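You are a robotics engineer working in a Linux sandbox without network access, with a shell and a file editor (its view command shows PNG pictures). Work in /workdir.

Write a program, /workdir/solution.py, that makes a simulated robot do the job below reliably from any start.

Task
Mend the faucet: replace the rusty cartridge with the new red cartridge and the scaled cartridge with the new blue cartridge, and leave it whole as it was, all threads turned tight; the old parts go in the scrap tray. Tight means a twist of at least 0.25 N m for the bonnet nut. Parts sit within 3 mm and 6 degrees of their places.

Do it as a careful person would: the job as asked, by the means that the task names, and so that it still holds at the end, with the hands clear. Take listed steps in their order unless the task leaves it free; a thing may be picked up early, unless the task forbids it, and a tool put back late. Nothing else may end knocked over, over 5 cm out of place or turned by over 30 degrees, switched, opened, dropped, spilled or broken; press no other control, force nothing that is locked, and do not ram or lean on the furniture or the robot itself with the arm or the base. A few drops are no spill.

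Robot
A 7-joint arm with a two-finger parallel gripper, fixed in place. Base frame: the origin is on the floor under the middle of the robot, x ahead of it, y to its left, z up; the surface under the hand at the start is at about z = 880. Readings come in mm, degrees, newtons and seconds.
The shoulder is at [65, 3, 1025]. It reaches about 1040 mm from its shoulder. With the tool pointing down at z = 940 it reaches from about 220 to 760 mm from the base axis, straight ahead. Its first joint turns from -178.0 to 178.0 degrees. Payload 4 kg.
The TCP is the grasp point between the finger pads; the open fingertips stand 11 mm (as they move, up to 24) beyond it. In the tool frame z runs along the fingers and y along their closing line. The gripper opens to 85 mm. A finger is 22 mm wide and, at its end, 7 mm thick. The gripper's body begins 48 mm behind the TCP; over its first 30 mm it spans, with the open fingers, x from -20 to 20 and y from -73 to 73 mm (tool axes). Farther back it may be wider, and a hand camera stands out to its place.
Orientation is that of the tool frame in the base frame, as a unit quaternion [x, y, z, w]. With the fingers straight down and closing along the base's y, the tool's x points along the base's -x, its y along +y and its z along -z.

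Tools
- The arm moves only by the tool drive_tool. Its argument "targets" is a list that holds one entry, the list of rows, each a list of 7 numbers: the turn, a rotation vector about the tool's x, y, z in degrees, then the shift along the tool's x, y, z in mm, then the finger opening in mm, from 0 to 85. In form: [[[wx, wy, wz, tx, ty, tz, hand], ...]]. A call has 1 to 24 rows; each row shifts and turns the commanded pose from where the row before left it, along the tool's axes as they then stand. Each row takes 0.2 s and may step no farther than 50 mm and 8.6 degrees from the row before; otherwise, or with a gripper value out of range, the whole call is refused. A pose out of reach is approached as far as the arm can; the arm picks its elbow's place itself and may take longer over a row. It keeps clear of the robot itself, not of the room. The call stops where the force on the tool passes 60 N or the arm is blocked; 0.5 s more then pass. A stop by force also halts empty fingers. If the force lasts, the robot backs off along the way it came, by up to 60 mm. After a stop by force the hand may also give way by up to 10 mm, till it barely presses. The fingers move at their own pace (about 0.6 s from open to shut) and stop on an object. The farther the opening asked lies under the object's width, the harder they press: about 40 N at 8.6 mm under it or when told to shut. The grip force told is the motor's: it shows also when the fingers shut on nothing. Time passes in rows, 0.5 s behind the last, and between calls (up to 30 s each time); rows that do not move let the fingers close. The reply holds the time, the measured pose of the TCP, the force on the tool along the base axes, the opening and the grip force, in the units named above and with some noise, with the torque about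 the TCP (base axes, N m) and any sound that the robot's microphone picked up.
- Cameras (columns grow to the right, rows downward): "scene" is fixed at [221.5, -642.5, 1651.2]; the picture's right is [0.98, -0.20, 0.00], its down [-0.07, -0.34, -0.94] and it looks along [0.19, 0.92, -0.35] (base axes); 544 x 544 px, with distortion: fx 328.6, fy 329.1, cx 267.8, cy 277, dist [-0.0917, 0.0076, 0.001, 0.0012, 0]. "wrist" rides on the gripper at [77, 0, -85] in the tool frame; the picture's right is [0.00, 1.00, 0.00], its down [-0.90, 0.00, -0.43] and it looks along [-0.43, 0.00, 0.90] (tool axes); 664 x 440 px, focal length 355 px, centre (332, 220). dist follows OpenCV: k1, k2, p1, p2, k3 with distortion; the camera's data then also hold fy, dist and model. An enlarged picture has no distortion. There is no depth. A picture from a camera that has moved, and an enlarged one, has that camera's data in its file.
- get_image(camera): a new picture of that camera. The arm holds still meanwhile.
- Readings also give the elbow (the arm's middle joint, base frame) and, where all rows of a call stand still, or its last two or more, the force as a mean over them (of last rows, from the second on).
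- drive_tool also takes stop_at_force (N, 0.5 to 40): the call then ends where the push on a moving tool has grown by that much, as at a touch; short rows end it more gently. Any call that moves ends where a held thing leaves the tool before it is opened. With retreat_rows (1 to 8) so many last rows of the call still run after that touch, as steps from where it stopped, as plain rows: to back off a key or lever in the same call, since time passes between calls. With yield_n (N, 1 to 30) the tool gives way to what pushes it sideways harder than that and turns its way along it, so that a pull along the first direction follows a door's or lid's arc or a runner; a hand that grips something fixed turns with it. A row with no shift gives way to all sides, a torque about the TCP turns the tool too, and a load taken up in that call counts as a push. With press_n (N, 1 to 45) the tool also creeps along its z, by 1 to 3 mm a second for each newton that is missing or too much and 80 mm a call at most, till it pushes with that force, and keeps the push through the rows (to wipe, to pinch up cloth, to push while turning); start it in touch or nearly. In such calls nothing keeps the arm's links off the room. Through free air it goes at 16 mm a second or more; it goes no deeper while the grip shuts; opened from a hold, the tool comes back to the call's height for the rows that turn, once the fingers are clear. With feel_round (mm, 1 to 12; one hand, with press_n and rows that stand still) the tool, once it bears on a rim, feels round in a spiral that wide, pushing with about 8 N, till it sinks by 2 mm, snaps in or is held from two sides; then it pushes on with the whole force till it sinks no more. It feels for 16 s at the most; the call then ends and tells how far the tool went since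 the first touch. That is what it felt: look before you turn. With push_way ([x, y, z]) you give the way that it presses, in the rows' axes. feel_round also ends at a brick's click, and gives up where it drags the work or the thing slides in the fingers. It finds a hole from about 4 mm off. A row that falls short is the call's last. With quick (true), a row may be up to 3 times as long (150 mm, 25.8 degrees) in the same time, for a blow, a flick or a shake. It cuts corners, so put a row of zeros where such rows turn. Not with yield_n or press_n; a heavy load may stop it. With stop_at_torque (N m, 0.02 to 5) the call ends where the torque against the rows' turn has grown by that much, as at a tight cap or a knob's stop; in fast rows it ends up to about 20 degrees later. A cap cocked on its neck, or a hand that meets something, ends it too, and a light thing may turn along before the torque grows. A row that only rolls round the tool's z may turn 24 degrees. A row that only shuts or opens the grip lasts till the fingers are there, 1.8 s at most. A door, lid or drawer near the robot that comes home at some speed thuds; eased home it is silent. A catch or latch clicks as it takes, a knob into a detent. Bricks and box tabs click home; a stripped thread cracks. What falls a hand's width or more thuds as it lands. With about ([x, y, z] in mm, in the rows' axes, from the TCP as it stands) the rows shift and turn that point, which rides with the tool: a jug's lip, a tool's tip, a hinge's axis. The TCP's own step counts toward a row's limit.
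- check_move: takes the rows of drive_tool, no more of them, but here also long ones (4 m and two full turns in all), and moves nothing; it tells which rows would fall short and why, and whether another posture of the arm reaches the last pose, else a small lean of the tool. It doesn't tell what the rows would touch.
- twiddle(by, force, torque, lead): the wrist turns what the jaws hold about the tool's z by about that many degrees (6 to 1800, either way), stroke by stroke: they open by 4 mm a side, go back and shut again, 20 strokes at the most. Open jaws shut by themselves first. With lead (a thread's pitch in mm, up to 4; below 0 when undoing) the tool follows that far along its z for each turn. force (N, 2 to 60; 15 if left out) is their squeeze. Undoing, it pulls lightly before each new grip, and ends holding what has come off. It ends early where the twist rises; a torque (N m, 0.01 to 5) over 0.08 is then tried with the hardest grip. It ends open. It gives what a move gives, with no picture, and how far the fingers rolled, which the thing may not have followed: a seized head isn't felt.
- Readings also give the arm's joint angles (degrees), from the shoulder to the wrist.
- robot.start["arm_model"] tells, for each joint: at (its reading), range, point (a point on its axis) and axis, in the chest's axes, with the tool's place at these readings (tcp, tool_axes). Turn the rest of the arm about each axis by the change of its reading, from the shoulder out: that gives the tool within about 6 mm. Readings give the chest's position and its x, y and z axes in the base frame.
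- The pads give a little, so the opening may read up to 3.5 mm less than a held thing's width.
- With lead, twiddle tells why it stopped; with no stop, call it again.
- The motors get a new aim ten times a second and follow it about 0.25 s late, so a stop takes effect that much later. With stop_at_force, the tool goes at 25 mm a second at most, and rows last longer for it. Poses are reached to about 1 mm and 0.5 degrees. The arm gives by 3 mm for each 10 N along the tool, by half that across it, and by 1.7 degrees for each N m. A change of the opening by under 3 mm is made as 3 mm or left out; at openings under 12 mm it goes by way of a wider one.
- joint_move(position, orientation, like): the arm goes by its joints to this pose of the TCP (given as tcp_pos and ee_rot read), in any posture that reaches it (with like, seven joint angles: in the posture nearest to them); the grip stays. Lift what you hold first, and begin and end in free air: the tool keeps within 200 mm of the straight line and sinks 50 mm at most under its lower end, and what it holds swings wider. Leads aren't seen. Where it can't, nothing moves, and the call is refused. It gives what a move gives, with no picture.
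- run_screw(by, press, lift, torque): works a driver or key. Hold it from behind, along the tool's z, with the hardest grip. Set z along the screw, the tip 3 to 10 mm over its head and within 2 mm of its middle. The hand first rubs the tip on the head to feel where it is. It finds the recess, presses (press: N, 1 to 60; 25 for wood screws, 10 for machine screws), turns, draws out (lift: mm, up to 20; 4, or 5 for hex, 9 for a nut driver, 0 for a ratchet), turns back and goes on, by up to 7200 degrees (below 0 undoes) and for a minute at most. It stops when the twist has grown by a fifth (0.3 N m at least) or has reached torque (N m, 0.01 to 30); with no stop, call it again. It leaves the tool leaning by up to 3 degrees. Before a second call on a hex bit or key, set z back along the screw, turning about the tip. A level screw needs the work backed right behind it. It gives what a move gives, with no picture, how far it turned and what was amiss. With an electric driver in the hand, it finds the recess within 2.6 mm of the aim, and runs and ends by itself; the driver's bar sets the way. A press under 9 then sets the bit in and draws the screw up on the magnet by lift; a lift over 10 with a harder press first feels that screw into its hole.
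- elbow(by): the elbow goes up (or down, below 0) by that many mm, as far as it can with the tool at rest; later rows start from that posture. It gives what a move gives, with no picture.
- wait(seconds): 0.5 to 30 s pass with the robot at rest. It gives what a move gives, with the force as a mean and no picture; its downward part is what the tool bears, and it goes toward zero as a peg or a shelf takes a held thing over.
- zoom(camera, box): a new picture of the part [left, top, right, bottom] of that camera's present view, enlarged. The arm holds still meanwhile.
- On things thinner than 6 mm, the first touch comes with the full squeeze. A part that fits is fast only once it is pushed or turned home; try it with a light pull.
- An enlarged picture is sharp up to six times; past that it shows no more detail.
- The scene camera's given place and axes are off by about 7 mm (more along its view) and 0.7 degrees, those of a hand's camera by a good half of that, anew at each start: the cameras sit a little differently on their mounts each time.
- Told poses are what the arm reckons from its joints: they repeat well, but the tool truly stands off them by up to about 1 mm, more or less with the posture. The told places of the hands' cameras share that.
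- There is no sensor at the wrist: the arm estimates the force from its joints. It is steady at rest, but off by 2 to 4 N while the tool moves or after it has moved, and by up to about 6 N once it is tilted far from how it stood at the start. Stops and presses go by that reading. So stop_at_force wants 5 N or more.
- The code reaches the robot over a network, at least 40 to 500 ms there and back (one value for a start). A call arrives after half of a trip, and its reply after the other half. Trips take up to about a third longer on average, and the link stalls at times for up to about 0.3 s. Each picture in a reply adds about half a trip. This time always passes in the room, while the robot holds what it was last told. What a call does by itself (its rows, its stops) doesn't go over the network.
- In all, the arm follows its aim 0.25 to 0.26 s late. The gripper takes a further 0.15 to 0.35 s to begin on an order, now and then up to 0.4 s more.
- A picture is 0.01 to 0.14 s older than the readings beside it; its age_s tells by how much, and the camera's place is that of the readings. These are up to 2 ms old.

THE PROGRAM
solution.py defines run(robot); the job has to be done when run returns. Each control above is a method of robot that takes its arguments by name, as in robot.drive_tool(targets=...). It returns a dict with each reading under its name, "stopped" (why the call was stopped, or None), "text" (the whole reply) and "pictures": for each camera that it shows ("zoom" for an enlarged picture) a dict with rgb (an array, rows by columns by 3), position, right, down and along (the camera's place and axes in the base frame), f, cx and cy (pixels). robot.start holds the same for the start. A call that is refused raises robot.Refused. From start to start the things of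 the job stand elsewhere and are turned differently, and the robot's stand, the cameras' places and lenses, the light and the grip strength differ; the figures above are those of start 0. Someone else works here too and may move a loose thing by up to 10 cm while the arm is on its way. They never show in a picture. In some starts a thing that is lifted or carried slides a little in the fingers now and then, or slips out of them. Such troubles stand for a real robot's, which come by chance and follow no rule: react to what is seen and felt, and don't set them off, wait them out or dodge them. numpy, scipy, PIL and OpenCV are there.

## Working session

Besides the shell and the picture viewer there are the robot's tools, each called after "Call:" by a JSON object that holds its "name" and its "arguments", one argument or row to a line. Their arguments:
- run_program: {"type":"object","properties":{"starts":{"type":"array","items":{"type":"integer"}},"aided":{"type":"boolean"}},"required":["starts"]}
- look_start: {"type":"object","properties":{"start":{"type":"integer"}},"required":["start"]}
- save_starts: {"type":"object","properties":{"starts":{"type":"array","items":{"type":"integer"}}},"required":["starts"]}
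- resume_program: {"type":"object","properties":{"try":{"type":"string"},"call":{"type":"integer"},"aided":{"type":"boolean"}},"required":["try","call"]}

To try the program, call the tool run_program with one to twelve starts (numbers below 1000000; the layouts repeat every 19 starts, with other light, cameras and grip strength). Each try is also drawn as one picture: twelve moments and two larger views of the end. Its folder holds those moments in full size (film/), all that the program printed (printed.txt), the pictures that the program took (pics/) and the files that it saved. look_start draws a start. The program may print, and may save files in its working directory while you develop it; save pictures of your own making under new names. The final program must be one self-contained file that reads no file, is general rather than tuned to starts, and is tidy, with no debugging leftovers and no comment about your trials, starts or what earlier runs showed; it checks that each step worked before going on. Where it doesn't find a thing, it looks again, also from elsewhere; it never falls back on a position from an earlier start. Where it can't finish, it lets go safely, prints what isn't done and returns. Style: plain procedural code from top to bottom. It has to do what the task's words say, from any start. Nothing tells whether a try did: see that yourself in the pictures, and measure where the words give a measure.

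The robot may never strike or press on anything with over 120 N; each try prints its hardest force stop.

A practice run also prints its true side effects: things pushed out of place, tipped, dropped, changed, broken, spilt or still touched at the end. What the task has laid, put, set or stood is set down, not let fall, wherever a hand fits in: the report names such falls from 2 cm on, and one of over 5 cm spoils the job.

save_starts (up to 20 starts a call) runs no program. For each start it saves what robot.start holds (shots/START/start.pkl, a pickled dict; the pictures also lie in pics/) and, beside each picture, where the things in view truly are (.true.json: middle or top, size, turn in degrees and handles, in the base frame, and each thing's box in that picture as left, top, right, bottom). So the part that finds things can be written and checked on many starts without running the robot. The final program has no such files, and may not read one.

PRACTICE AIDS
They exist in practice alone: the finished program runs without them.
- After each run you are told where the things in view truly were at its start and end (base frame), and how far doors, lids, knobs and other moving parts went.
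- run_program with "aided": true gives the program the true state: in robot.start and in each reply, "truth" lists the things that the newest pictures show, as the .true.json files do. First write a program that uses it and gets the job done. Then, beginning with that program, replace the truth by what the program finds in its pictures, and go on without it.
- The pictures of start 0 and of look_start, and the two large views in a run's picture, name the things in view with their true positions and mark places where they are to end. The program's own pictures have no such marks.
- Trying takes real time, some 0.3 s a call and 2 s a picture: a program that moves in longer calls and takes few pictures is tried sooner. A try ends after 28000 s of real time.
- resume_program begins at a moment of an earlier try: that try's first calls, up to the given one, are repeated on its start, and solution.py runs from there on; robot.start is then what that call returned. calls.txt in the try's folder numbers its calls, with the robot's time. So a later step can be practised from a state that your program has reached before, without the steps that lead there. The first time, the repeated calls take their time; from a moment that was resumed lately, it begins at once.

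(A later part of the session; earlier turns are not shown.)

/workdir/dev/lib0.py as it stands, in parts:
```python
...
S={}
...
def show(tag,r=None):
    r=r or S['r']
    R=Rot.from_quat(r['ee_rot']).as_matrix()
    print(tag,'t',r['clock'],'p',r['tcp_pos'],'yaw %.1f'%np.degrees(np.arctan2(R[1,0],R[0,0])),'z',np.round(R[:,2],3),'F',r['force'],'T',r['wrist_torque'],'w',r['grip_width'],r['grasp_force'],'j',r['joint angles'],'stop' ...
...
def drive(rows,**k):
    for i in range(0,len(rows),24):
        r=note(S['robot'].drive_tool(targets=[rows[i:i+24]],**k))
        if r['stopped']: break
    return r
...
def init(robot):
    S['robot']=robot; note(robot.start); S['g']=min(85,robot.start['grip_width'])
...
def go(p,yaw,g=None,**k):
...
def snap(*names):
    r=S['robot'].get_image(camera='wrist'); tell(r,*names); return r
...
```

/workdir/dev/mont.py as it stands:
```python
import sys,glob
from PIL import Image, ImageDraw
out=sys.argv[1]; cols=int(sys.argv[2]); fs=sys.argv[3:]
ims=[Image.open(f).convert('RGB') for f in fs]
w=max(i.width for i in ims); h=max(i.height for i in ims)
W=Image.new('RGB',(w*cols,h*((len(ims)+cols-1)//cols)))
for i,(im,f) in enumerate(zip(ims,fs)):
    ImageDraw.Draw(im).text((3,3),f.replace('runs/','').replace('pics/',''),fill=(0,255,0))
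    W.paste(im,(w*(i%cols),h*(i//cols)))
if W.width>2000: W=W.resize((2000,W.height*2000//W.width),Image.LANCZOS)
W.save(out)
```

Call:
{"name": "resume_program", "arguments": {
  "try": "008_start0",
  "call": 298,
  "aided": true
}}

```text
start 0: the program ran to its end; ended at 466 s after 81 calls; force stops 0; side effects: none; picture: runs/010_start0/film.png
truly, at the start (base frame, mm): red cartridge middle [368.0, 52.0, 915.0], turned 35.0 degrees; blue cartridge middle [291.0, 80.0, 915.0], turned 96.0 degrees; bonnet nut middle [532.0, 175.0, 970.0], turned -180.0 degrees; hot lever handle middle [553.0, 175.0, 1009.0], turned -180.0 degrees; bonnet nut middle [328.0, 175.0, 970.0], turned -180.0 degrees; cold lever handle middle [307.0, 175.0, 1009.0], turned -180.0 degrees; faucet scrap top [717.0, 168.0, 884.0], turned -172.0 degrees; faucet stand middle [430.0, 190.0, 985.0], turned -180.0 degrees; copper pipe piece middle [377.0, -100.0, 887.0], turned 94.0 degrees; copper pipe piece middle [308.0, -120.0, 887.0], turned 83.0 degrees; tool battery middle [545.0, -125.0, 910.0], turned -17.0 degrees
truly, at the end (base frame, mm): red cartridge middle [532.0, 175.0, 979.0], turned -7.0 degrees; blue cartridge middle [291.0, 80.0, 915.0], turned 96.0 degrees; bonnet nut middle [532.0, 175.0, 970.0], turned 171.0 degrees; hot lever handle middle [292.0, -51.0, 891.0], turned 112.0 degrees; bonnet nut middle [328.0, 175.0, 970.0], turned -180.0 degrees; cold lever handle middle [307.0, 175.0, 1009.0], turned 180.0 degrees; rusty cartridge middle [700.0, 168.0, 919.0], turned -179.0 degrees; faucet scrap top [717.0, 168.0, 884.0], turned -172.0 degrees; faucet stand middle [430.0, 190.0, 985.0], turned 180.0 degrees; scrap tray middle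 [717.0, 168.0, 895.0], turned -172.0 degrees; copper coupling middle [746.0, -25.0, 896.0], turned 25.0 degrees; tool battery middle [545.0, -125.0, 910.0], turned -17.0 degrees; copper pipe piece middle [377.0, -100.0, 887.0], turned 94.0 degrees; tool battery middle [670.0, -150.0, 910.0], turned 9.0 degrees; copper pipe piece middle [308.0, -120.0, 887.0], turned 83.0 degrees; thread tape spool middle [847.0, -39.0, 888.0], turned 63.0 degrees
2.6] T [-0.15, 0.57, -0.05] w 0.0 30.0 j [17.2, 26.5, -5.0, 73.8, 2.4, 78.5, -21.8] stop None
[]
      red cartridge [532.0, 175.0, 979.0] -7.0 0 [944.0, 1013.0]
      hot lever handle [292.0, -51.0, 891.0] 112.0 90 [871.0, 911.0]
push t 453.0 p [530.8, 174.3, 1037.0] yaw 0.3 z [ 0.024  0.006 -1.   ] F [-5.1, -2.2, 35.7] T [-0.19, 0.58, -0.04] w 0.0 29.6 j [17.2, 26.5, -5.0, 73.9, 2.5, 78.3, -21.8] stop None
[]
      red cartridge [532.0, 175.0, 979.0] -7.0 0 [944.0, 1013.0]
      hot lever handle [292.0, -51.0, 891.0] 112.0 90 [871.0, 911.0]
push t 454.1 p [530.7, 174.3, 1037.0] yaw 0.3 z [ 0.026  0.008 -1.   ] F [-5.9, -2.5, 40.2] T [-0.22, 0.61, -0.03] w 0.0 29.9 j [17.2, 26.4, -5.0, 74.1, 2.5, 78.1, -21.8] stop None
[]
      red cartridge [532.0, 175.0, 979.0] -7.0 0 [944.0, 1013.0]
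      hot lever handle [292.0, -51.0, 891.0] 112.0 90 [871.0, 911.0]
back t 455.3 p [530.8, 174.3, 1037.0] yaw 0.3 z [ 0.024  0.008 -1.   ] F [-5.2, -2.2, 37.2] T [-0.2, 0.61, -0.02] w 0.0 29.6 j [17.2, 26.4, -5.0, 74.0, 2.5, 78.3, -21.8] stop None
      hot lever handle [292.0, -51.0, 891.0] 112.0 90 [871.0, 911.0]
back t 456.4 p [530.8, 174.3, 1037.0] yaw 0.2 z [ 0.022  0.006 -1.   ] F [-4.5, -2.0, 33.1] T [-0.18, 0.58, -0.02] w 0.0 30.1 j [17.2, 26.5, -5.0, 73.8, 2.5, 78.5, -21.8] stop None
      hot lever handle [292.0, -51.0, 891.0] 112.0 90 [871.0, 911.0]
back t 457.5 p [530.9, 174.3, 1037.0] yaw 0.3 z [ 0.02   0.006 -1.   ] F [-4.0, -1.6, 29.6] T [-0.18, 0.53, -0.03] w 0.0 30.2 j [17.2, 26.6, -5.0, 73.7, 2.4, 78.6, -21.8] stop None
      hot lever handle [292.0, -51.0, 891.0] 112.0 90 [871.0, 911.0]
back t 458.6 p [530.9, 174.3, 1037.0] yaw 0.3 z [ 0.018  0.006 -1.   ] F [-3.0, -1.4, 25.3] T [-0.15, 0.52, -0.02] w 0.0 29.7 j [17.2, 26.7, -5.0, 73.5, 2.4, 78.8, -21.8] stop None
      hot lever handle [292.0, -51.0, 891.0] 112.0 90 [871.0, 911.0]
back t 459.8 p [531.0, 174.3, 1037.0] yaw 0.3 z [ 0.018  0.004 -1.   ] F [-2.3, -1.1, 22.2] T [-0.14, 0.52, -0.03] w 0.0 30.1 j [17.2, 26.7, -5.0, 73.4, 2.4, 79.0, -21.8] stop None
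      hot lever handle [292.0, -51.0, 891.0] 112.0 90 [871.0, 911.0]
back t 460.9 p [531.0, 174.4, 1037.0] yaw 0.3 z [ 0.014  0.004 -1.   ] F [-1.5, -0.7, 17.7] T [-0.13, 0.47, -0.01] w 0.0 30.3 j [17.2, 26.8, -5.0, 73.2, 2.4, 79.2, -21.8] stop None
      hot lever handle [292.0, -51.0, 891.0] 112.0 90 [871.0, 911.0]
      red cartridge [532.0, 175.0, 979.0] -7.0 0 [944.0, 1013.0]
      hot lever handle [292.0, -51.0, 891.0] 112.0 90 [871.0, 911.0]
```

```bash
cd /workdir; cut -c1-150 runs/010_start0/printed.txt | grep -v '^\[\]'
```

```text
start t 380.3 p [531.5, 174.9, 981.2] yaw 51.1 z [-0.002 -0.001 -1.   ] F [1.4, 1.4, -0.2] T [-0.18, 0.15, -0.01] w 42.4 37.1 j [11.4, 30.3, -14.4, 79
undone t 382.3 p [531.3, 175.0, 981.3] yaw 81.4 z [-0.002 -0.001 -1.   ] F [3.0, 2.6, -1.4] T [-0.3, 0.51, 0.04] w 42.0 36.8 j [7.3, 31.1, -21.6, 78.9
    nut -148.0 [532.0, 175.0, 970.0]
tw t 401.4 p [530.8, 174.3, 980.1] yaw 55.2 z [-0.002 -0.001 -1.   ] F [1.6, 1.2, -1.4] T [-0.17, 0.35, -0.03] w 64.0 0.1 j [10.9, 30.3, -15.2, 79.4, 
: [[1.0, 0.0, 0.0], [0.0, 1.0, 0.0], [0.0, 0.0, 1.0]]
fingers rolled: 41.0
strokes: 2
stopped: the twist at the wrist rose to the torque asked for
    nut 172.0 [532.0, 175.0, 970.0]
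undone t 408.8 p [531.3, 174.8, 981.2] yaw 39.9 z [-0.004 -0.001 -1.   ] F [2.4, 3.1, -1.6] T [-0.71, 0.51, 0.06] w 41.5 36.6 j [13.2, 30.0, -11.5, 79
    nut -155.0 [532.0, 175.0, 970.0]
grip t 416.4 p [531.6, 175.4, 980.6] yaw 60.0 z [-0.004 -0.    -1.   ] F [2.5, 2.6, -1.3] T [-0.14, 0.18, -0.03] w 42.8 40.0 j [10.4, 30.6, -16.3, 78.
tight t 419.8 p [531.8, 174.9, 980.5] yaw 27.1 z [ 0.002  0.    -1.   ] F [2.9, 1.3, 0.2] T [-0.08, 0.66, -0.47] w 42.8 39.7 j [15.0, 29.6, -8.4, 79.5
    nut 172.0 [532.0, 175.0, 970.0]
tight t 421.4 p [531.8, 174.9, 980.5] yaw 26.7 z [ 0.002  0.    -1.   ] F [3.4, 1.9, -1.0] T [-0.43, 0.5, -0.4] w 42.8 40.1 j [15.1, 29.6, -8.3, 79.5,
    nut 171.0 [532.0, 175.0, 970.0]
tight t 422.9 p [531.8, 174.9, 980.5] yaw 26.3 z [ 0.002  0.    -1.   ] F [3.7, 1.9, -1.4] T [-0.33, 0.63, 0.09] w 42.8 40.3 j [15.2, 29.6, -8.2, 79.5
    nut 171.0 [532.0, 175.0, 970.0]
      red cartridge [532.0, 175.0, 979.0] -7.0 0 [944.0, 1013.0]
grip t 434.6 p [480.8, 19.4, 906.9] yaw 0.2 z [ 0.004  0.004 -1.   ] F [3.3, 1.7, -0.5] T [-0.34, 0.54, -0.08] w 28.3 39.8 j [0.9, 24.2, -1.9, 103.6, 
over t 439.5 p [531.2, 174.2, 1043.7] yaw 0.3 z [ 0.006  0.    -1.   ] F [3.0, 0.6, 0.0] T [-0.05, 0.6, -0.13] w 0.0 28.4 j [17.2, 27.0, -5.0, 71.7, 2
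      hot lever handle [292.0, -51.0, 891.0] 112.0 90 [871.0, 911.0]
push t 440.6 p [531.3, 174.5, 1041.0] yaw 0.3 z [ 0.006  0.    -1.   ] F [2.9, -0.2, 0.4] T [0.0, 0.46, -0.02] w 0.0 28.8 j [17.2, 27.1, -5.0, 72.0, 2
      red cartridge [532.0, 175.0, 979.0] -7.0 0 [944.0, 1013.0]
      hot lever handle [292.0, -51.0, 891.0] 112.0 90 [871.0, 911.0]
push t 441.7 p [531.2, 174.3, 1038.6] yaw 0.3 z [ 0.006  0.    -1.   ] F [2.3, 0.4, 0.1] T [-0.09, 0.41, -0.03] w 0.0 29.4 j [17.2, 27.2, -5.0, 72.4, 
      red cartridge [532.0, 175.0, 979.0] -7.0 0 [944.0, 1013.0]
      hot lever handle [292.0, -51.0, 891.0] 112.0 90 [871.0, 911.0]
push t 442.9 p [531.2, 174.4, 1037.1] yaw 0.3 z [ 0.006  0.    -1.   ] F [1.4, 0.7, 1.2] T [-0.13, 0.39, -0.04] w 0.0 28.4 j [17.2, 27.2, -5.0, 72.6, 
      red cartridge [532.0, 175.0, 979.0] -7.0 0 [944.0, 1013.0]
      hot lever handle [292.0, -51.0, 891.0] 112.0 90 [871.0, 911.0]
push t 444.0 p [531.1, 174.4, 1037.1] yaw 0.3 z [ 0.008  0.002 -1.   ] F [0.7, 0.2, 6.8] T [-0.11, 0.43, -0.04] w 0.0 29.8 j [17.2, 27.1, -5.0, 72.8, 
      red cartridge [532.0, 175.0, 979.0] -7.0 0 [944.0, 1013.0]
      hot lever handle [292.0, -51.0, 891.0] 112.0 90 [871.0, 911.0]
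push t 445.1 p [531.1, 174.3, 1037.1] yaw 0.3 z [ 0.01   0.002 -1.   ] F [0.0, 0.0, 10.0] T [-0.12, 0.44, -0.05] w 0.0 29.9 j [17.2, 27.0, -5.0, 72.9,
      red cartridge [532.0, 175.0, 979.0] -7.0 0 [944.0, 1013.0]
      hot lever handle [292.0, -51.0, 891.0] 112.0 90 [871.0, 911.0]
push t 446.2 p [531.1, 174.3, 1037.1] yaw 0.3 z [ 0.012  0.004 -1.   ] F [-0.7, -0.2, 13.3] T [-0.14, 0.45, -0.06] w 0.0 30.0 j [17.2, 26.9, -5.0, 73.
      red cartridge [532.0, 175.0, 979.0] -7.0 0 [944.0, 1013.0]
      hot lever handle [292.0, -51.0, 891.0] 112.0 90 [871.0, 911.0]
push t 447.4 p [531.0, 174.3, 1037.0] yaw 0.3 z [ 0.014  0.004 -1.   ] F [-1.6, -0.6, 17.7] T [-0.16, 0.49, -0.03] w 0.0 29.9 j [17.2, 26.8, -5.0, 73.
      red cartridge [532.0, 175.0, 979.0] -7.0 0 [944.0, 1013.0]
      hot lever handle [292.0, -51.0, 891.0] 112.0 90 [871.0, 911.0]
push t 448.5 p [531.0, 174.3, 1037.0] yaw 0.3 z [ 0.016  0.004 -1.   ] F [-2.2, -1.0, 21.0] T [-0.14, 0.52, -0.05] w 0.0 29.8 j [17.2, 26.8, -5.0, 73.
      red cartridge [532.0, 175.0, 979.0] -7.0 0 [944.0, 1013.0]
      hot lever handle [292.0, -51.0, 891.0] 112.0 90 [871.0, 911.0]
push t 449.6 p [530.9, 174.3, 1037.0] yaw 0.3 z [ 0.02   0.006 -1.   ] F [-3.3, -1.3, 25.3] T [-0.17, 0.53, -0.04] w 0.0 29.8 j [17.2, 26.7, -5.0, 73.
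      red cartridge [532.0, 175.0, 979.0] -7.0 0 [944.0, 1013.0]
      hot lever handle [292.0, -51.0, 891.0] 112.0 90 [871.0, 911.0]
push t 450.8 p [530.9, 174.3, 1037.0] yaw 0.3 z [ 0.02   0.006 -1.   ] F [-3.7, -1.7, 28.4] T [-0.14, 0.55, -0.05] w 0.0 30.2 j [17.2, 26.6, -5.0, 73.
      red cartridge [532.0, 175.0, 979.0] -7.0 0 [944.0, 1013.0]
      hot lever handle [292.0, -51.0, 891.0] 112.0 90 [871.0, 911.0]
push t 451.9 p [530.8, 174.3, 1037.0] yaw 0.3 z [ 0.022  0.006 -1.   ] F [-4.5, -2.0, 32.6] T [-0.15, 0.57, -0.05] w 0.0 30.0 j [17.2, 26.5, -5.0, 73.
      red cartridge [532.0, 175.0, 979.0] -7.0 0 [944.0, 1013.0]
      hot lever handle [292.0, -51.0, 891.0] 112.0 90 [871.0, 911.0]
push t 453.0 p [530.8, 174.3, 1037.0] yaw 0.3 z [ 0.024  0.006 -1.   ] F [-5.1, -2.2, 35.7] T [-0.19, 0.58, -0.04] w 0.0 29.6 j [17.2, 26.5, -5.0, 73.
      red cartridge [532.0, 175.0, 979.0] -7.0 0 [944.0, 1013.0]
      hot lever handle [292.0, -51.0, 891.0] 112.0 90 [871.0, 911.0]
push t 454.1 p [530.7, 174.3, 1037.0] yaw 0.3 z [ 0.026  0.008 -1.   ] F [-5.9, -2.5, 40.2] T [-0.22, 0.61, -0.03] w 0.0 29.9 j [17.2, 26.4, -5.0, 74.
      red cartridge [532.0, 175.0, 979.0] -7.0 0 [944.0, 1013.0]
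      hot lever handle [292.0, -51.0, 891.0] 112.0 90 [871.0, 911.0]
back t 455.3 p [530.8, 174.3, 1037.0] yaw 0.3 z [ 0.024  0.008 -1.   ] F [-5.2, -2.2, 37.2] T [-0.2, 0.61, -0.02] w 0.0 29.6 j [17.2, 26.4, -5.0, 74.0
      hot lever handle [292.0, -51.0, 891.0] 112.0 90 [871.0, 911.0]
back t 456.4 p [530.8, 174.3, 1037.0] yaw 0.2 z [ 0.022  0.006 -1.   ] F [-4.5, -2.0, 33.1] T [-0.18, 0.58, -0.02] w 0.0 30.1 j [17.2, 26.5, -5.0, 73.
      hot lever handle [292.0, -51.0, 891.0] 112.0 90 [871.0, 911.0]
back t 457.5 p [530.9, 174.3, 1037.0] yaw 0.3 z [ 0.02   0.006 -1.   ] F [-4.0, -1.6, 29.6] T [-0.18, 0.53, -0.03] w 0.0 30.2 j [17.2, 26.6, -5.0, 73.
      hot lever handle [292.0, -51.0, 891.0] 112.0 90 [871.0, 911.0]
back t 458.6 p [530.9, 174.3, 1037.0] yaw 0.3 z [ 0.018  0.006 -1.   ] F [-3.0, -1.4, 25.3] T [-0.15, 0.52, -0.02] w 0.0 29.7 j [17.2, 26.7, -5.0, 73.
      hot lever handle [292.0, -51.0, 891.0] 112.0 90 [871.0, 911.0]
back t 459.8 p [531.0, 174.3, 1037.0] yaw 0.3 z [ 0.018  0.004 -1.   ] F [-2.3, -1.1, 22.2] T [-0.14, 0.52, -0.03] w 0.0 30.1 j [17.2, 26.7, -5.0, 73.
      hot lever handle [292.0, -51.0, 891.0] 112.0 90 [871.0, 911.0]
back t 460.9 p [531.0, 174.4, 1037.0] yaw 0.3 z [ 0.014  0.004 -1.   ] F [-1.5, -0.7, 17.7] T [-0.13, 0.47, -0.01] w 0.0 30.3 j [17.2, 26.8, -5.0, 73.
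      hot lever handle [292.0, -51.0, 891.0] 112.0 90 [871.0, 911.0]
      red cartridge [532.0, 175.0, 979.0] -7.0 0 [944.0, 1013.0]
      hot lever handle [292.0, -51.0, 891.0] 112.0 90 [871.0, 911.0]
```

```bash
cd /workdir; sed -n 320,340p runs/010_start0/calls.txt; ls runs/010_start0/film; cat > dev/e8.py <<'E'
def run(robot):
    init(robot); show('start'); S['g']=0
    V=np.array([531.4,174.7])
    P=np.array([480.3,19.6])
    snap('hot l')
    r=go([*P,1060],0); show('up'); print(r['text']); snap('hot l')
    r=go([*V,1060],0); show('up'); print(r['text']); snap('hot l')
    robot.wait(seconds=2); snap('hot l'); robot.get_image(camera='scene')
E
cat dev/lib0.py dev/e8.py > solution.py
```

```text
320 421.4 s drive_tool
321 421.5 s get_image
322 422.9 s drive_tool
323 423.1 s get_image
324 424.4 s drive_tool
325 425.5 s drive_tool
326 427.1 s drive_tool
327 427.3 s get_image
328 429.7 s drive_tool
329 431.1 s drive_tool
330 432.0 s drive_tool
331 433.5 s drive_tool
332 434.6 s drive_tool
333 436.3 s drive_tool
334 437.1 s drive_tool
335 438.6 s drive_tool
336 439.5 s drive_tool
337 439.6 s get_image
338 440.6 s drive_tool
339 440.8 s get_image
340 441.7 s drive_tool
00_380s.png
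01_380s.png
02_401s.png
03_401s.png
04_401s.png
05_423s.png
06_423s.png
07_445s.png
08_445s.png
09_445s.png
10_466s.png
11_466s.png
```

Call:
{"name": "resume_program", "arguments": {
  "try": "010_start0",
  "call": 332,
  "aided": true
}}

```text
start 0: the program ran to its end; ended at 442 s after 8 calls; force stops 0; side effects: faucet handle0 is still touched; picture: runs/011_start0/film.png
truly, at the start (base frame, mm): red cartridge middle [368.0, 52.0, 915.0], turned 35.0 degrees; blue cartridge middle [291.0, 80.0, 915.0], turned 96.0 degrees; bonnet nut middle [532.0, 175.0, 970.0], turned -180.0 degrees; hot lever handle middle [553.0, 175.0, 1009.0], turned -180.0 degrees; bonnet nut middle [328.0, 175.0, 970.0], turned -180.0 degrees; cold lever handle middle [307.0, 175.0, 1009.0], turned -180.0 degrees; faucet scrap top [717.0, 168.0, 884.0], turned -172.0 degrees; faucet stand middle [430.0, 190.0, 985.0], turned -180.0 degrees; copper pipe piece middle [377.0, -100.0, 887.0], turned 94.0 degrees; copper pipe piece middle [308.0, -120.0, 887.0], turned 83.0 degrees; tool battery middle [545.0, -125.0, 910.0], turned -17.0 degrees
truly, at the end (base frame, mm): red cartridge middle [532.0, 175.0, 979.0], turned -7.0 degrees; blue cartridge middle [291.0, 80.0, 915.0], turned 96.0 degrees; bonnet nut middle [532.0, 175.0, 970.0], turned 171.0 degrees; hot lever handle middle [553.0, 175.0, 1046.0], turned 180.0 degrees; bonnet nut middle [328.0, 175.0, 970.0], turned -180.0 degrees; cold lever handle middle [307.0, 175.0, 1009.0], turned 180.0 degrees; rusty cartridge middle [700.0, 168.0, 919.0], turned -179.0 degrees; faucet scrap top [717.0, 168.0, 884.0], turned -172.0 degrees; faucet stand middle [430.0, 190.0, 985.0], turned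 180.0 degrees; scrap tray middle [717.0, 168.0, 895.0], turned -172.0 degrees; copper coupling middle [746.0, -25.0, 896.0], turned 25.0 degrees; tool battery middle [545.0, -125.0, 910.0], turned -17.0 degrees; copper pipe piece middle [377.0, -100.0, 887.0], turned 94.0 degrees; tool battery middle [670.0, -150.0, 910.0], turned 9.0 degrees; copper pipe piece middle [308.0, -120.0, 887.0], turned 83.0 degrees; thread tape spool middle [847.0, -39.0, 888.0], turned 63.0 degrees
start t 434.6 p [481.0, 19.7, 906.7] yaw 0.2 z [ 0.004  0.004 -1.   ] F [3.3, 1.7, -0.5] T [-0.34, 0.54, -0.08] w 28.3 39.8 j [0.9, 24.2, -1.9, 103.6, 0.7, 52.0, -2.9] stop None
      hot lever handle [502.0, 20.0, 894.0] -180.0 0 [880.0, 908.0]
up t 436.3 p [480.3, 19.4, 1059.9] yaw -0.2 z [-0.004  0.004 -1.   ] F [2.9, 1.6, -2.9] T [-0.23, 0.49, -0.05] w 28.3 39.9 j [1.0, 15.7, -1.7, 85.5, 0.2, 79.0, -3.0] stop None
clock: 436.3
tcp_pos: [480.3, 19.4, 1059.9]
ee_rot: [1.0, -0.002, -0.002, -0.002]
force: [2.9, 1.6, -2.9]
wrist_torque: [-0.23, 0.49, -0.05]
grip_width: 28.3
grasp_force: 39.9
joint angles: [1.0, 15.7, -1.7, 85.5, 0.2, 79.0, -3.0]
elbow: [173.0, -3.0, 1429.8]
joints allow a turn about the tool's z of: [180.0, -190.0]
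chest position: [0.1, -0.1, 1024.8]
chest axes: [[1.0, 0.0, -0.0001], [0.0, 1.0, 0.0], [0.0001, 0.0, 1.0]]
      hot lever handle [502.0, 19.0, 1048.0] 180.0 0 [1033.0, 1062.0]
up t 438.4 p [532.2, 175.0, 1058.6] yaw -0.2 z [-0.004 -0.006 -1.   ] F [1.1, -1.0, -2.5] T [0.12, 0.22, -0.05] w 28.3 39.8 j [17.5, 27.4, -4.9, 68.3, 2.5, 84.7, -22.3] stop None
clock: 438.4
tcp_pos: [532.2, 175.0, 1058.6]
ee_rot: [1.0, -0.002, -0.002, 0.003]
force: [1.1, -1.0, -2.5]
wrist_torque: [0.12, 0.22, -0.05]
grip_width: 28.3
grasp_force: 39.8
joint angles: [17.5, 27.4, -4.9, 68.3, 2.5, 84.7, -22.3]
elbow: [246.1, 52.9, 1399.0]
joints allow a turn about the tool's z of: [170.0, -240.0]
chest position: [-0.0, -0.1, 1024.8]
chest axes: [[1.0, 0.0001, 0.0], [-0.0001, 1.0, 0.0], [0.0, 0.0, 1.0]]
      hot lever handle [553.0, 175.0, 1045.0] 180.0 1 [1031.0, 1060.0]
      hot lever handle [553.0, 175.0, 1046.0] 180.0 1 [1031.0, 1060.0]
```

```bash
cd /workdir; cut -c1-170 runs/011_start0/printed.txt | grep -v -e chest -e joint -e elbow; python3 dev/mont.py v/z.png 3 $(ls runs/011_start0/pics/*.png | tail -5)
```

```text
start t 434.6 p [481.0, 19.7, 906.7] yaw 0.2 z [ 0.004  0.004 -1.   ] F [3.3, 1.7, -0.5] T [-0.34, 0.54, -0.08] w 28.3 39.8 j [0.9, 24.2, -1.9, 103.6, 0.7, 52.0, -2.9] st
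      hot lever handle [502.0, 20.0, 894.0] -180.0 0 [880.0, 908.0]
up t 436.3 p [480.3, 19.4, 1059.9] yaw -0.2 z [-0.004  0.004 -1.   ] F [2.9, 1.6, -2.9] T [-0.23, 0.49, -0.05] w 28.3 39.9 j [1.0, 15.7, -1.7, 85.5, 0.2, 79.0, -3.0] stop
clock: 436.3
tcp_pos: [480.3, 19.4, 1059.9]
ee_rot: [1.0, -0.002, -0.002, -0.002]
force: [2.9, 1.6, -2.9]
wrist_torque: [-0.23, 0.49, -0.05]
grip_width: 28.3
grasp_force: 39.9
      hot lever handle [502.0, 19.0, 1048.0] 180.0 0 [1033.0, 1062.0]
up t 438.4 p [532.2, 175.0, 1058.6] yaw -0.2 z [-0.004 -0.006 -1.   ] F [1.1, -1.0, -2.5] T [0.12, 0.22, -0.05] w 28.3 39.8 j [17.5, 27.4, -4.9, 68.3, 2.5, 84.7, -22.3] s
clock: 438.4
tcp_pos: [532.2, 175.0, 1058.6]
ee_rot: [1.0, -0.002, -0.002, 0.003]
force: [1.1, -1.0, -2.5]
wrist_torque: [0.12, 0.22, -0.05]
grip_width: 28.3
grasp_force: 39.8
      hot lever handle [553.0, 175.0, 1045.0] 180.0 1 [1031.0, 1060.0]
      hot lever handle [553.0, 175.0, 1046.0] 180.0 1 [1031.0, 1060.0]
```

View /workdir/v/z.png

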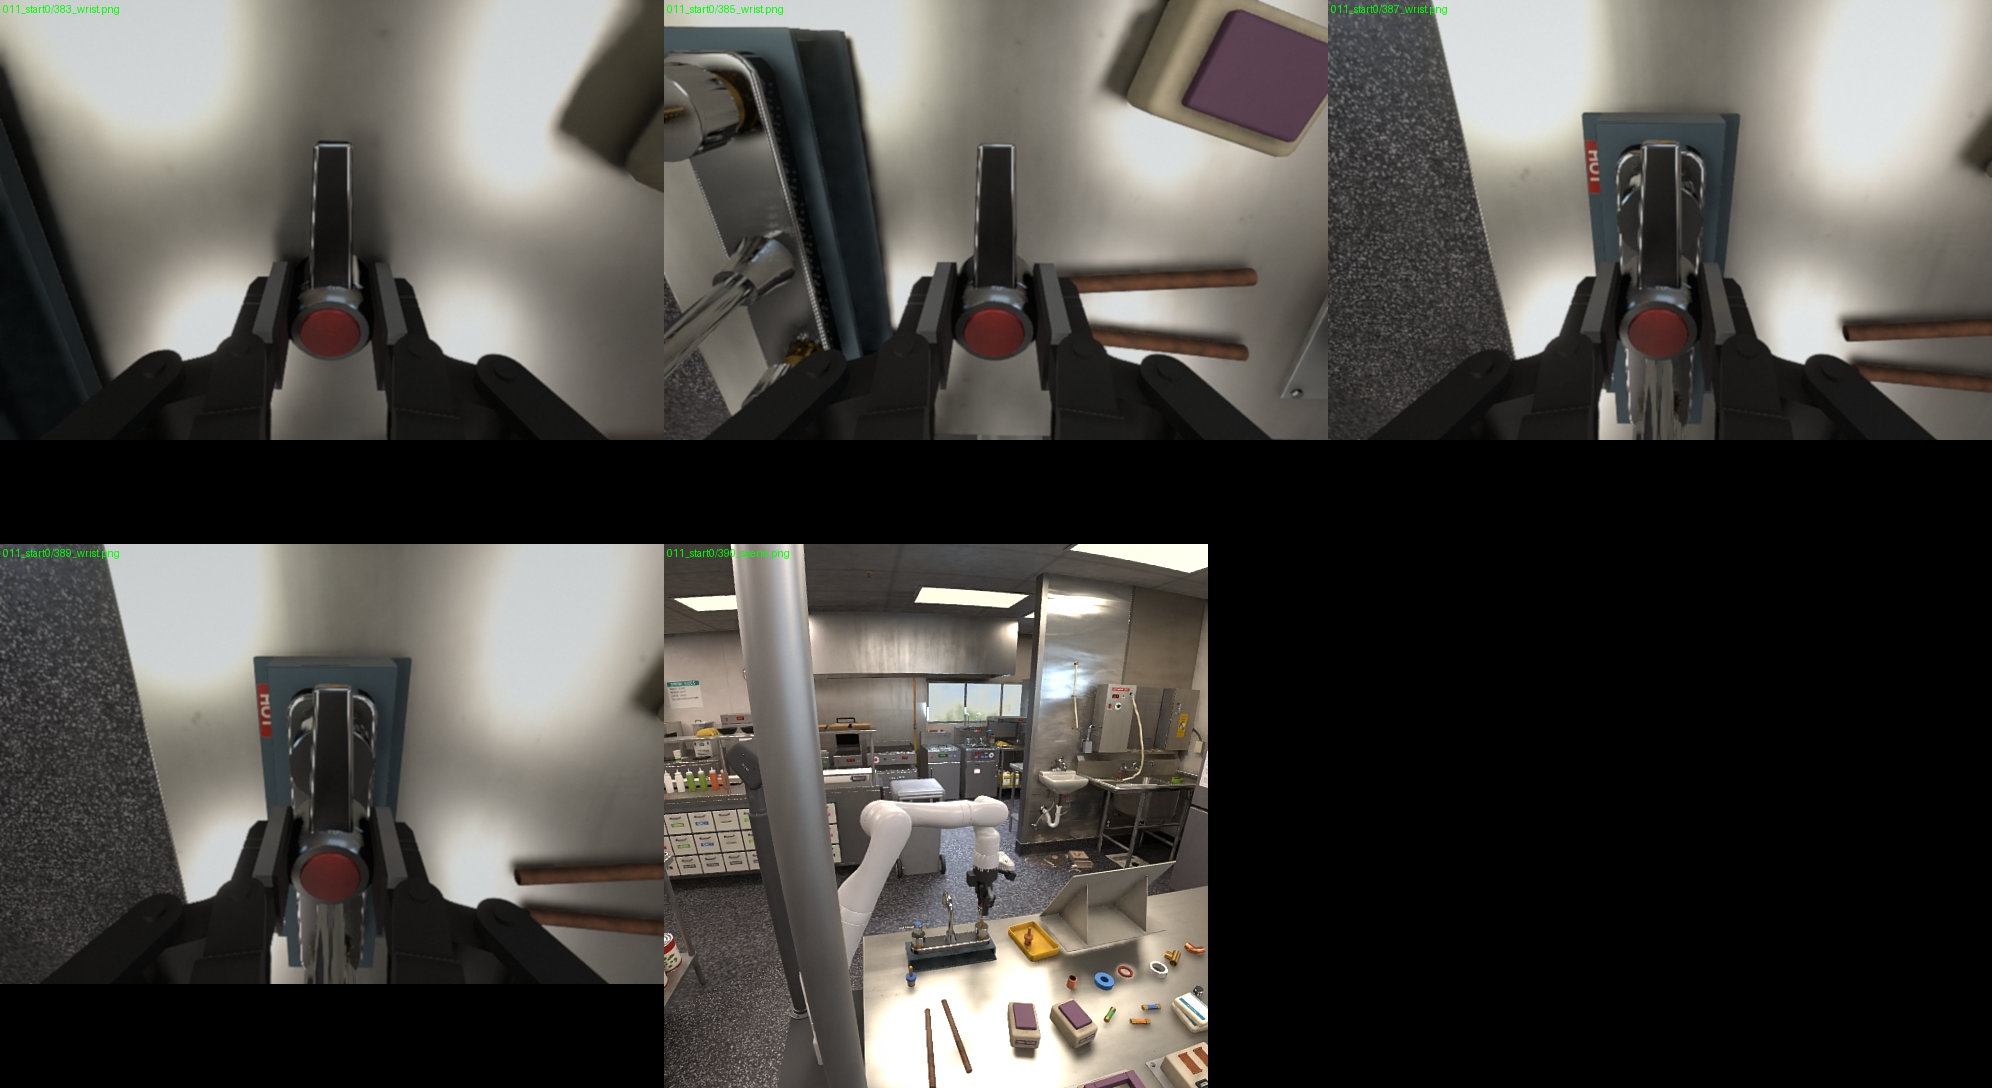

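```bash
cd /workdir; tail -1 runs/011_start0/calls.txt; cat > dev/e9.py <<'E'
def run(robot):
    init(robot); show('start'); S['g']=0
    V=np.array([531.4,174.7])
    for dx,dy,yaw in ((0,0,0),(0,0,9),(1.5,0,-4),(2.5,0,0),(0,-2,0)):
        print('=====',dx,dy,yaw)
        go([V[0]+dx,V[1]+dy,1043],yaw); go([V[0]+dx,V[1]+dy,1043],yaw); show('over'); snap('hot l')
        for i in range(16):
            drive([[0,0,0,0,0,2.5,0]]); show('push'); print(S['r']['text'].split('chest axes')[1].split('\n')[1:])
            if S['r']['force'][2]>38: break
        snap('hot l','red')
        for i in range(12):
            drive([[0,0,0,0,0,-4,0]]); show('back')
            if S['p'][2]>1040: break
        snap('hot l','red')
E
cat dev/lib0.py dev/e9.py > solution.py
```

```text
340 441.7 s get_image
```

Call:
{"name": "resume_program", "arguments": {
  "try": "011_start0",
  "call": 340,
  "aided": true
}}

```text
start 0: the program ran to its end; ended at 568 s after 155 calls; force stops 0; side effects: faucet handle0 is still touched; picture: runs/012_start0/film.png
truly, at the start (base frame, mm): red cartridge middle [368.0, 52.0, 915.0], turned 35.0 degrees; blue cartridge middle [291.0, 80.0, 915.0], turned 96.0 degrees; bonnet nut middle [532.0, 175.0, 970.0], turned -180.0 degrees; hot lever handle middle [553.0, 175.0, 1009.0], turned -180.0 degrees; bonnet nut middle [328.0, 175.0, 970.0], turned -180.0 degrees; cold lever handle middle [307.0, 175.0, 1009.0], turned -180.0 degrees; faucet scrap top [717.0, 168.0, 884.0], turned -172.0 degrees; faucet stand middle [430.0, 190.0, 985.0], turned -180.0 degrees; copper pipe piece middle [377.0, -100.0, 887.0], turned 94.0 degrees; copper pipe piece middle [308.0, -120.0, 887.0], turned 83.0 degrees; tool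 battery middle [545.0, -125.0, 910.0], turned -17.0 degrees
truly, at the end (base frame, mm): blue cartridge middle [291.0, 80.0, 915.0], turned 96.0 degrees; bonnet nut middle [531.0, 173.0, 970.0], turned 170.0 degrees; hot lever handle middle [552.0, 173.0, 1031.0], turned 180.0 degrees; bonnet nut middle [328.0, 175.0, 970.0], turned 179.0 degrees; cold lever handle middle [306.0, 175.0, 1009.0], turned 179.0 degrees; rusty cartridge middle [700.0, 168.0, 919.0], turned -179.0 degrees; faucet scrap top [717.0, 168.0, 884.0], turned -172.0 degrees; faucet stand middle [430.0, 189.0, 985.0], turned 179.0 degrees; scrap tray middle [717.0, 168.0, 895.0], turned -172.0 degrees; copper coupling middle [746.0, -25.0, 896.0], turned 25.0 degrees; tool battery middle [545.0, -125.0, 910.0], turned -17.0 degrees; copper pipe piece middle [377.0, -100.0, 887.0], turned 94.0 degrees; tool battery middle [670.0, -150.0, 910.0], turned 9.0 degrees; copper pipe piece middle [308.0, -120.0, 887.0], turned 83.0 degrees; thread tape spool middle [847.0, -39.0, 888.0], turned 63.0 degrees; thirty amp fuse middle [791.0, -142.0, 887.0], turned 32.0 degrees
, -4.7, 75.2, 2.2, 76.7, -21.8] stop None
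[]
push t 557.7 p [532.3, 174.1, 1021.7] yaw -0.0 z [ 0.012  0.004 -1.   ] F [-0.8, 2.4, 24.1] T [-0.28, 0.38, -0.11] w 28.3 39.8 j [17.3, 27.5, -4.6, 75.0, 2.3, 76.9, -21.9] stop None
['heard: snap']
push t 558.6 p [532.2, 174.1, 1021.7] yaw -0.0 z [ 0.016  0.004 -1.   ] F [-1.3, 1.8, 28.3] T [-0.3, 0.37, -0.12] w 28.3 39.5 j [17.3, 27.4, -4.6, 75.2, 2.3, 76.6, -21.9] stop None
[]
      red cartridge [531.0, 175.0, 979.0] -7.0 0 [944.0, 1013.0]
      hot lever handle [553.0, 175.0, 1010.0] -180.0 0 [995.0, 1024.0]
back t 559.7 p [532.2, 174.1, 1021.7] yaw -0.0 z [ 0.016  0.004 -1.   ] F [-0.3, 2.2, 22.0] T [-0.24, 0.23, -0.11] w 28.3 40.1 j [17.3, 27.4, -4.6, 75.3, 2.3, 76.6, -21.9] stop None
back t 560.6 p [532.2, 174.1, 1021.7] yaw -0.0 z [ 0.014  0.004 -1.   ] F [0.7, 2.8, 15.5] T [-0.21, 0.11, -0.11] w 28.3 40.0 j [17.3, 27.4, -4.6, 75.2, 2.3, 76.6, -21.9] stop None
back t 561.5 p [532.3, 174.1, 1021.7] yaw -0.0 z [ 0.014  0.004 -1.   ] F [1.7, 3.2, 9.2] T [-0.16, 0.0, -0.1] w 28.3 39.6 j [17.3, 27.4, -4.6, 75.2, 2.3, 76.7, -21.9] stop None
back t 562.3 p [532.3, 174.1, 1021.7] yaw -0.0 z [ 0.012  0.004 -1.   ] F [2.7, 3.5, 3.0] T [-0.14, -0.04, -0.1] w 28.3 40.2 j [17.3, 27.4, -4.6, 75.1, 2.3, 76.9, -21.9] stop None
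back t 563.2 p [532.3, 174.1, 1021.7] yaw -0.0 z [ 0.008  0.004 -1.   ] F [3.9, 4.0, -3.3] T [-0.09, -0.07, -0.09] w 28.3 39.7 j [17.3, 27.5, -4.6, 74.9, 2.2, 77.1, -21.8] stop None
back t 564.1 p [532.3, 174.1, 1021.7] yaw -0.0 z [ 0.006  0.002 -1.   ] F [5.3, 4.4, -9.8] T [-0.06, -0.08, -0.08] w 28.3 39.5 j [17.3, 27.7, -4.6, 74.6, 2.2, 77.5, -21.8] stop None
back t 564.9 p [532.3, 174.1, 1021.7] yaw 0.0 z [ 0.     0.002 -1.   ] F [6.6, 5.2, -16.0] T [-0.07, -0.11, -0.08] w 28.3 39.5 j [17.2, 27.8, -4.6, 74.4, 2.1, 77.8, -21.8] stop None
back t 565.8 p [531.8, 172.2, 1022.2] yaw -0.3 z [-0.004  0.    -1.   ] F [6.1, 3.4, -21.5] T [-0.13, -0.08, -0.26] w 28.3 39.9 j [17.2, 27.8, -4.5, 74.2, 2.1, 78.2, -21.9] stop None
back t 566.7 p [531.3, 172.5, 1039.4] yaw 0.0 z [ 0.  0. -1.] F [0.9, 2.1, -1.0] T [-0.21, 0.32, -0.08] w 28.3 39.9 j [17.3, 27.3, -4.6, 72.1, 2.1, 80.7, -21.6] stop None
back t 567.5 p [530.8, 172.9, 1043.5] yaw 0.0 z [ 0.002  0.    -1.   ] F [1.6, 2.6, -2.5] T [-0.34, 0.36, -0.13] w 28.3 39.6 j [17.3, 27.1, -4.6, 71.6, 2.1, 81.4, -21.6] stop None
      red cartridge [531.0, 173.0, 979.0] -8.0 0 [944.0, 1013.0]
      hot lever handle [552.0, 173.0, 1031.0] 180.0 0 [1017.0, 1046.0]
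```

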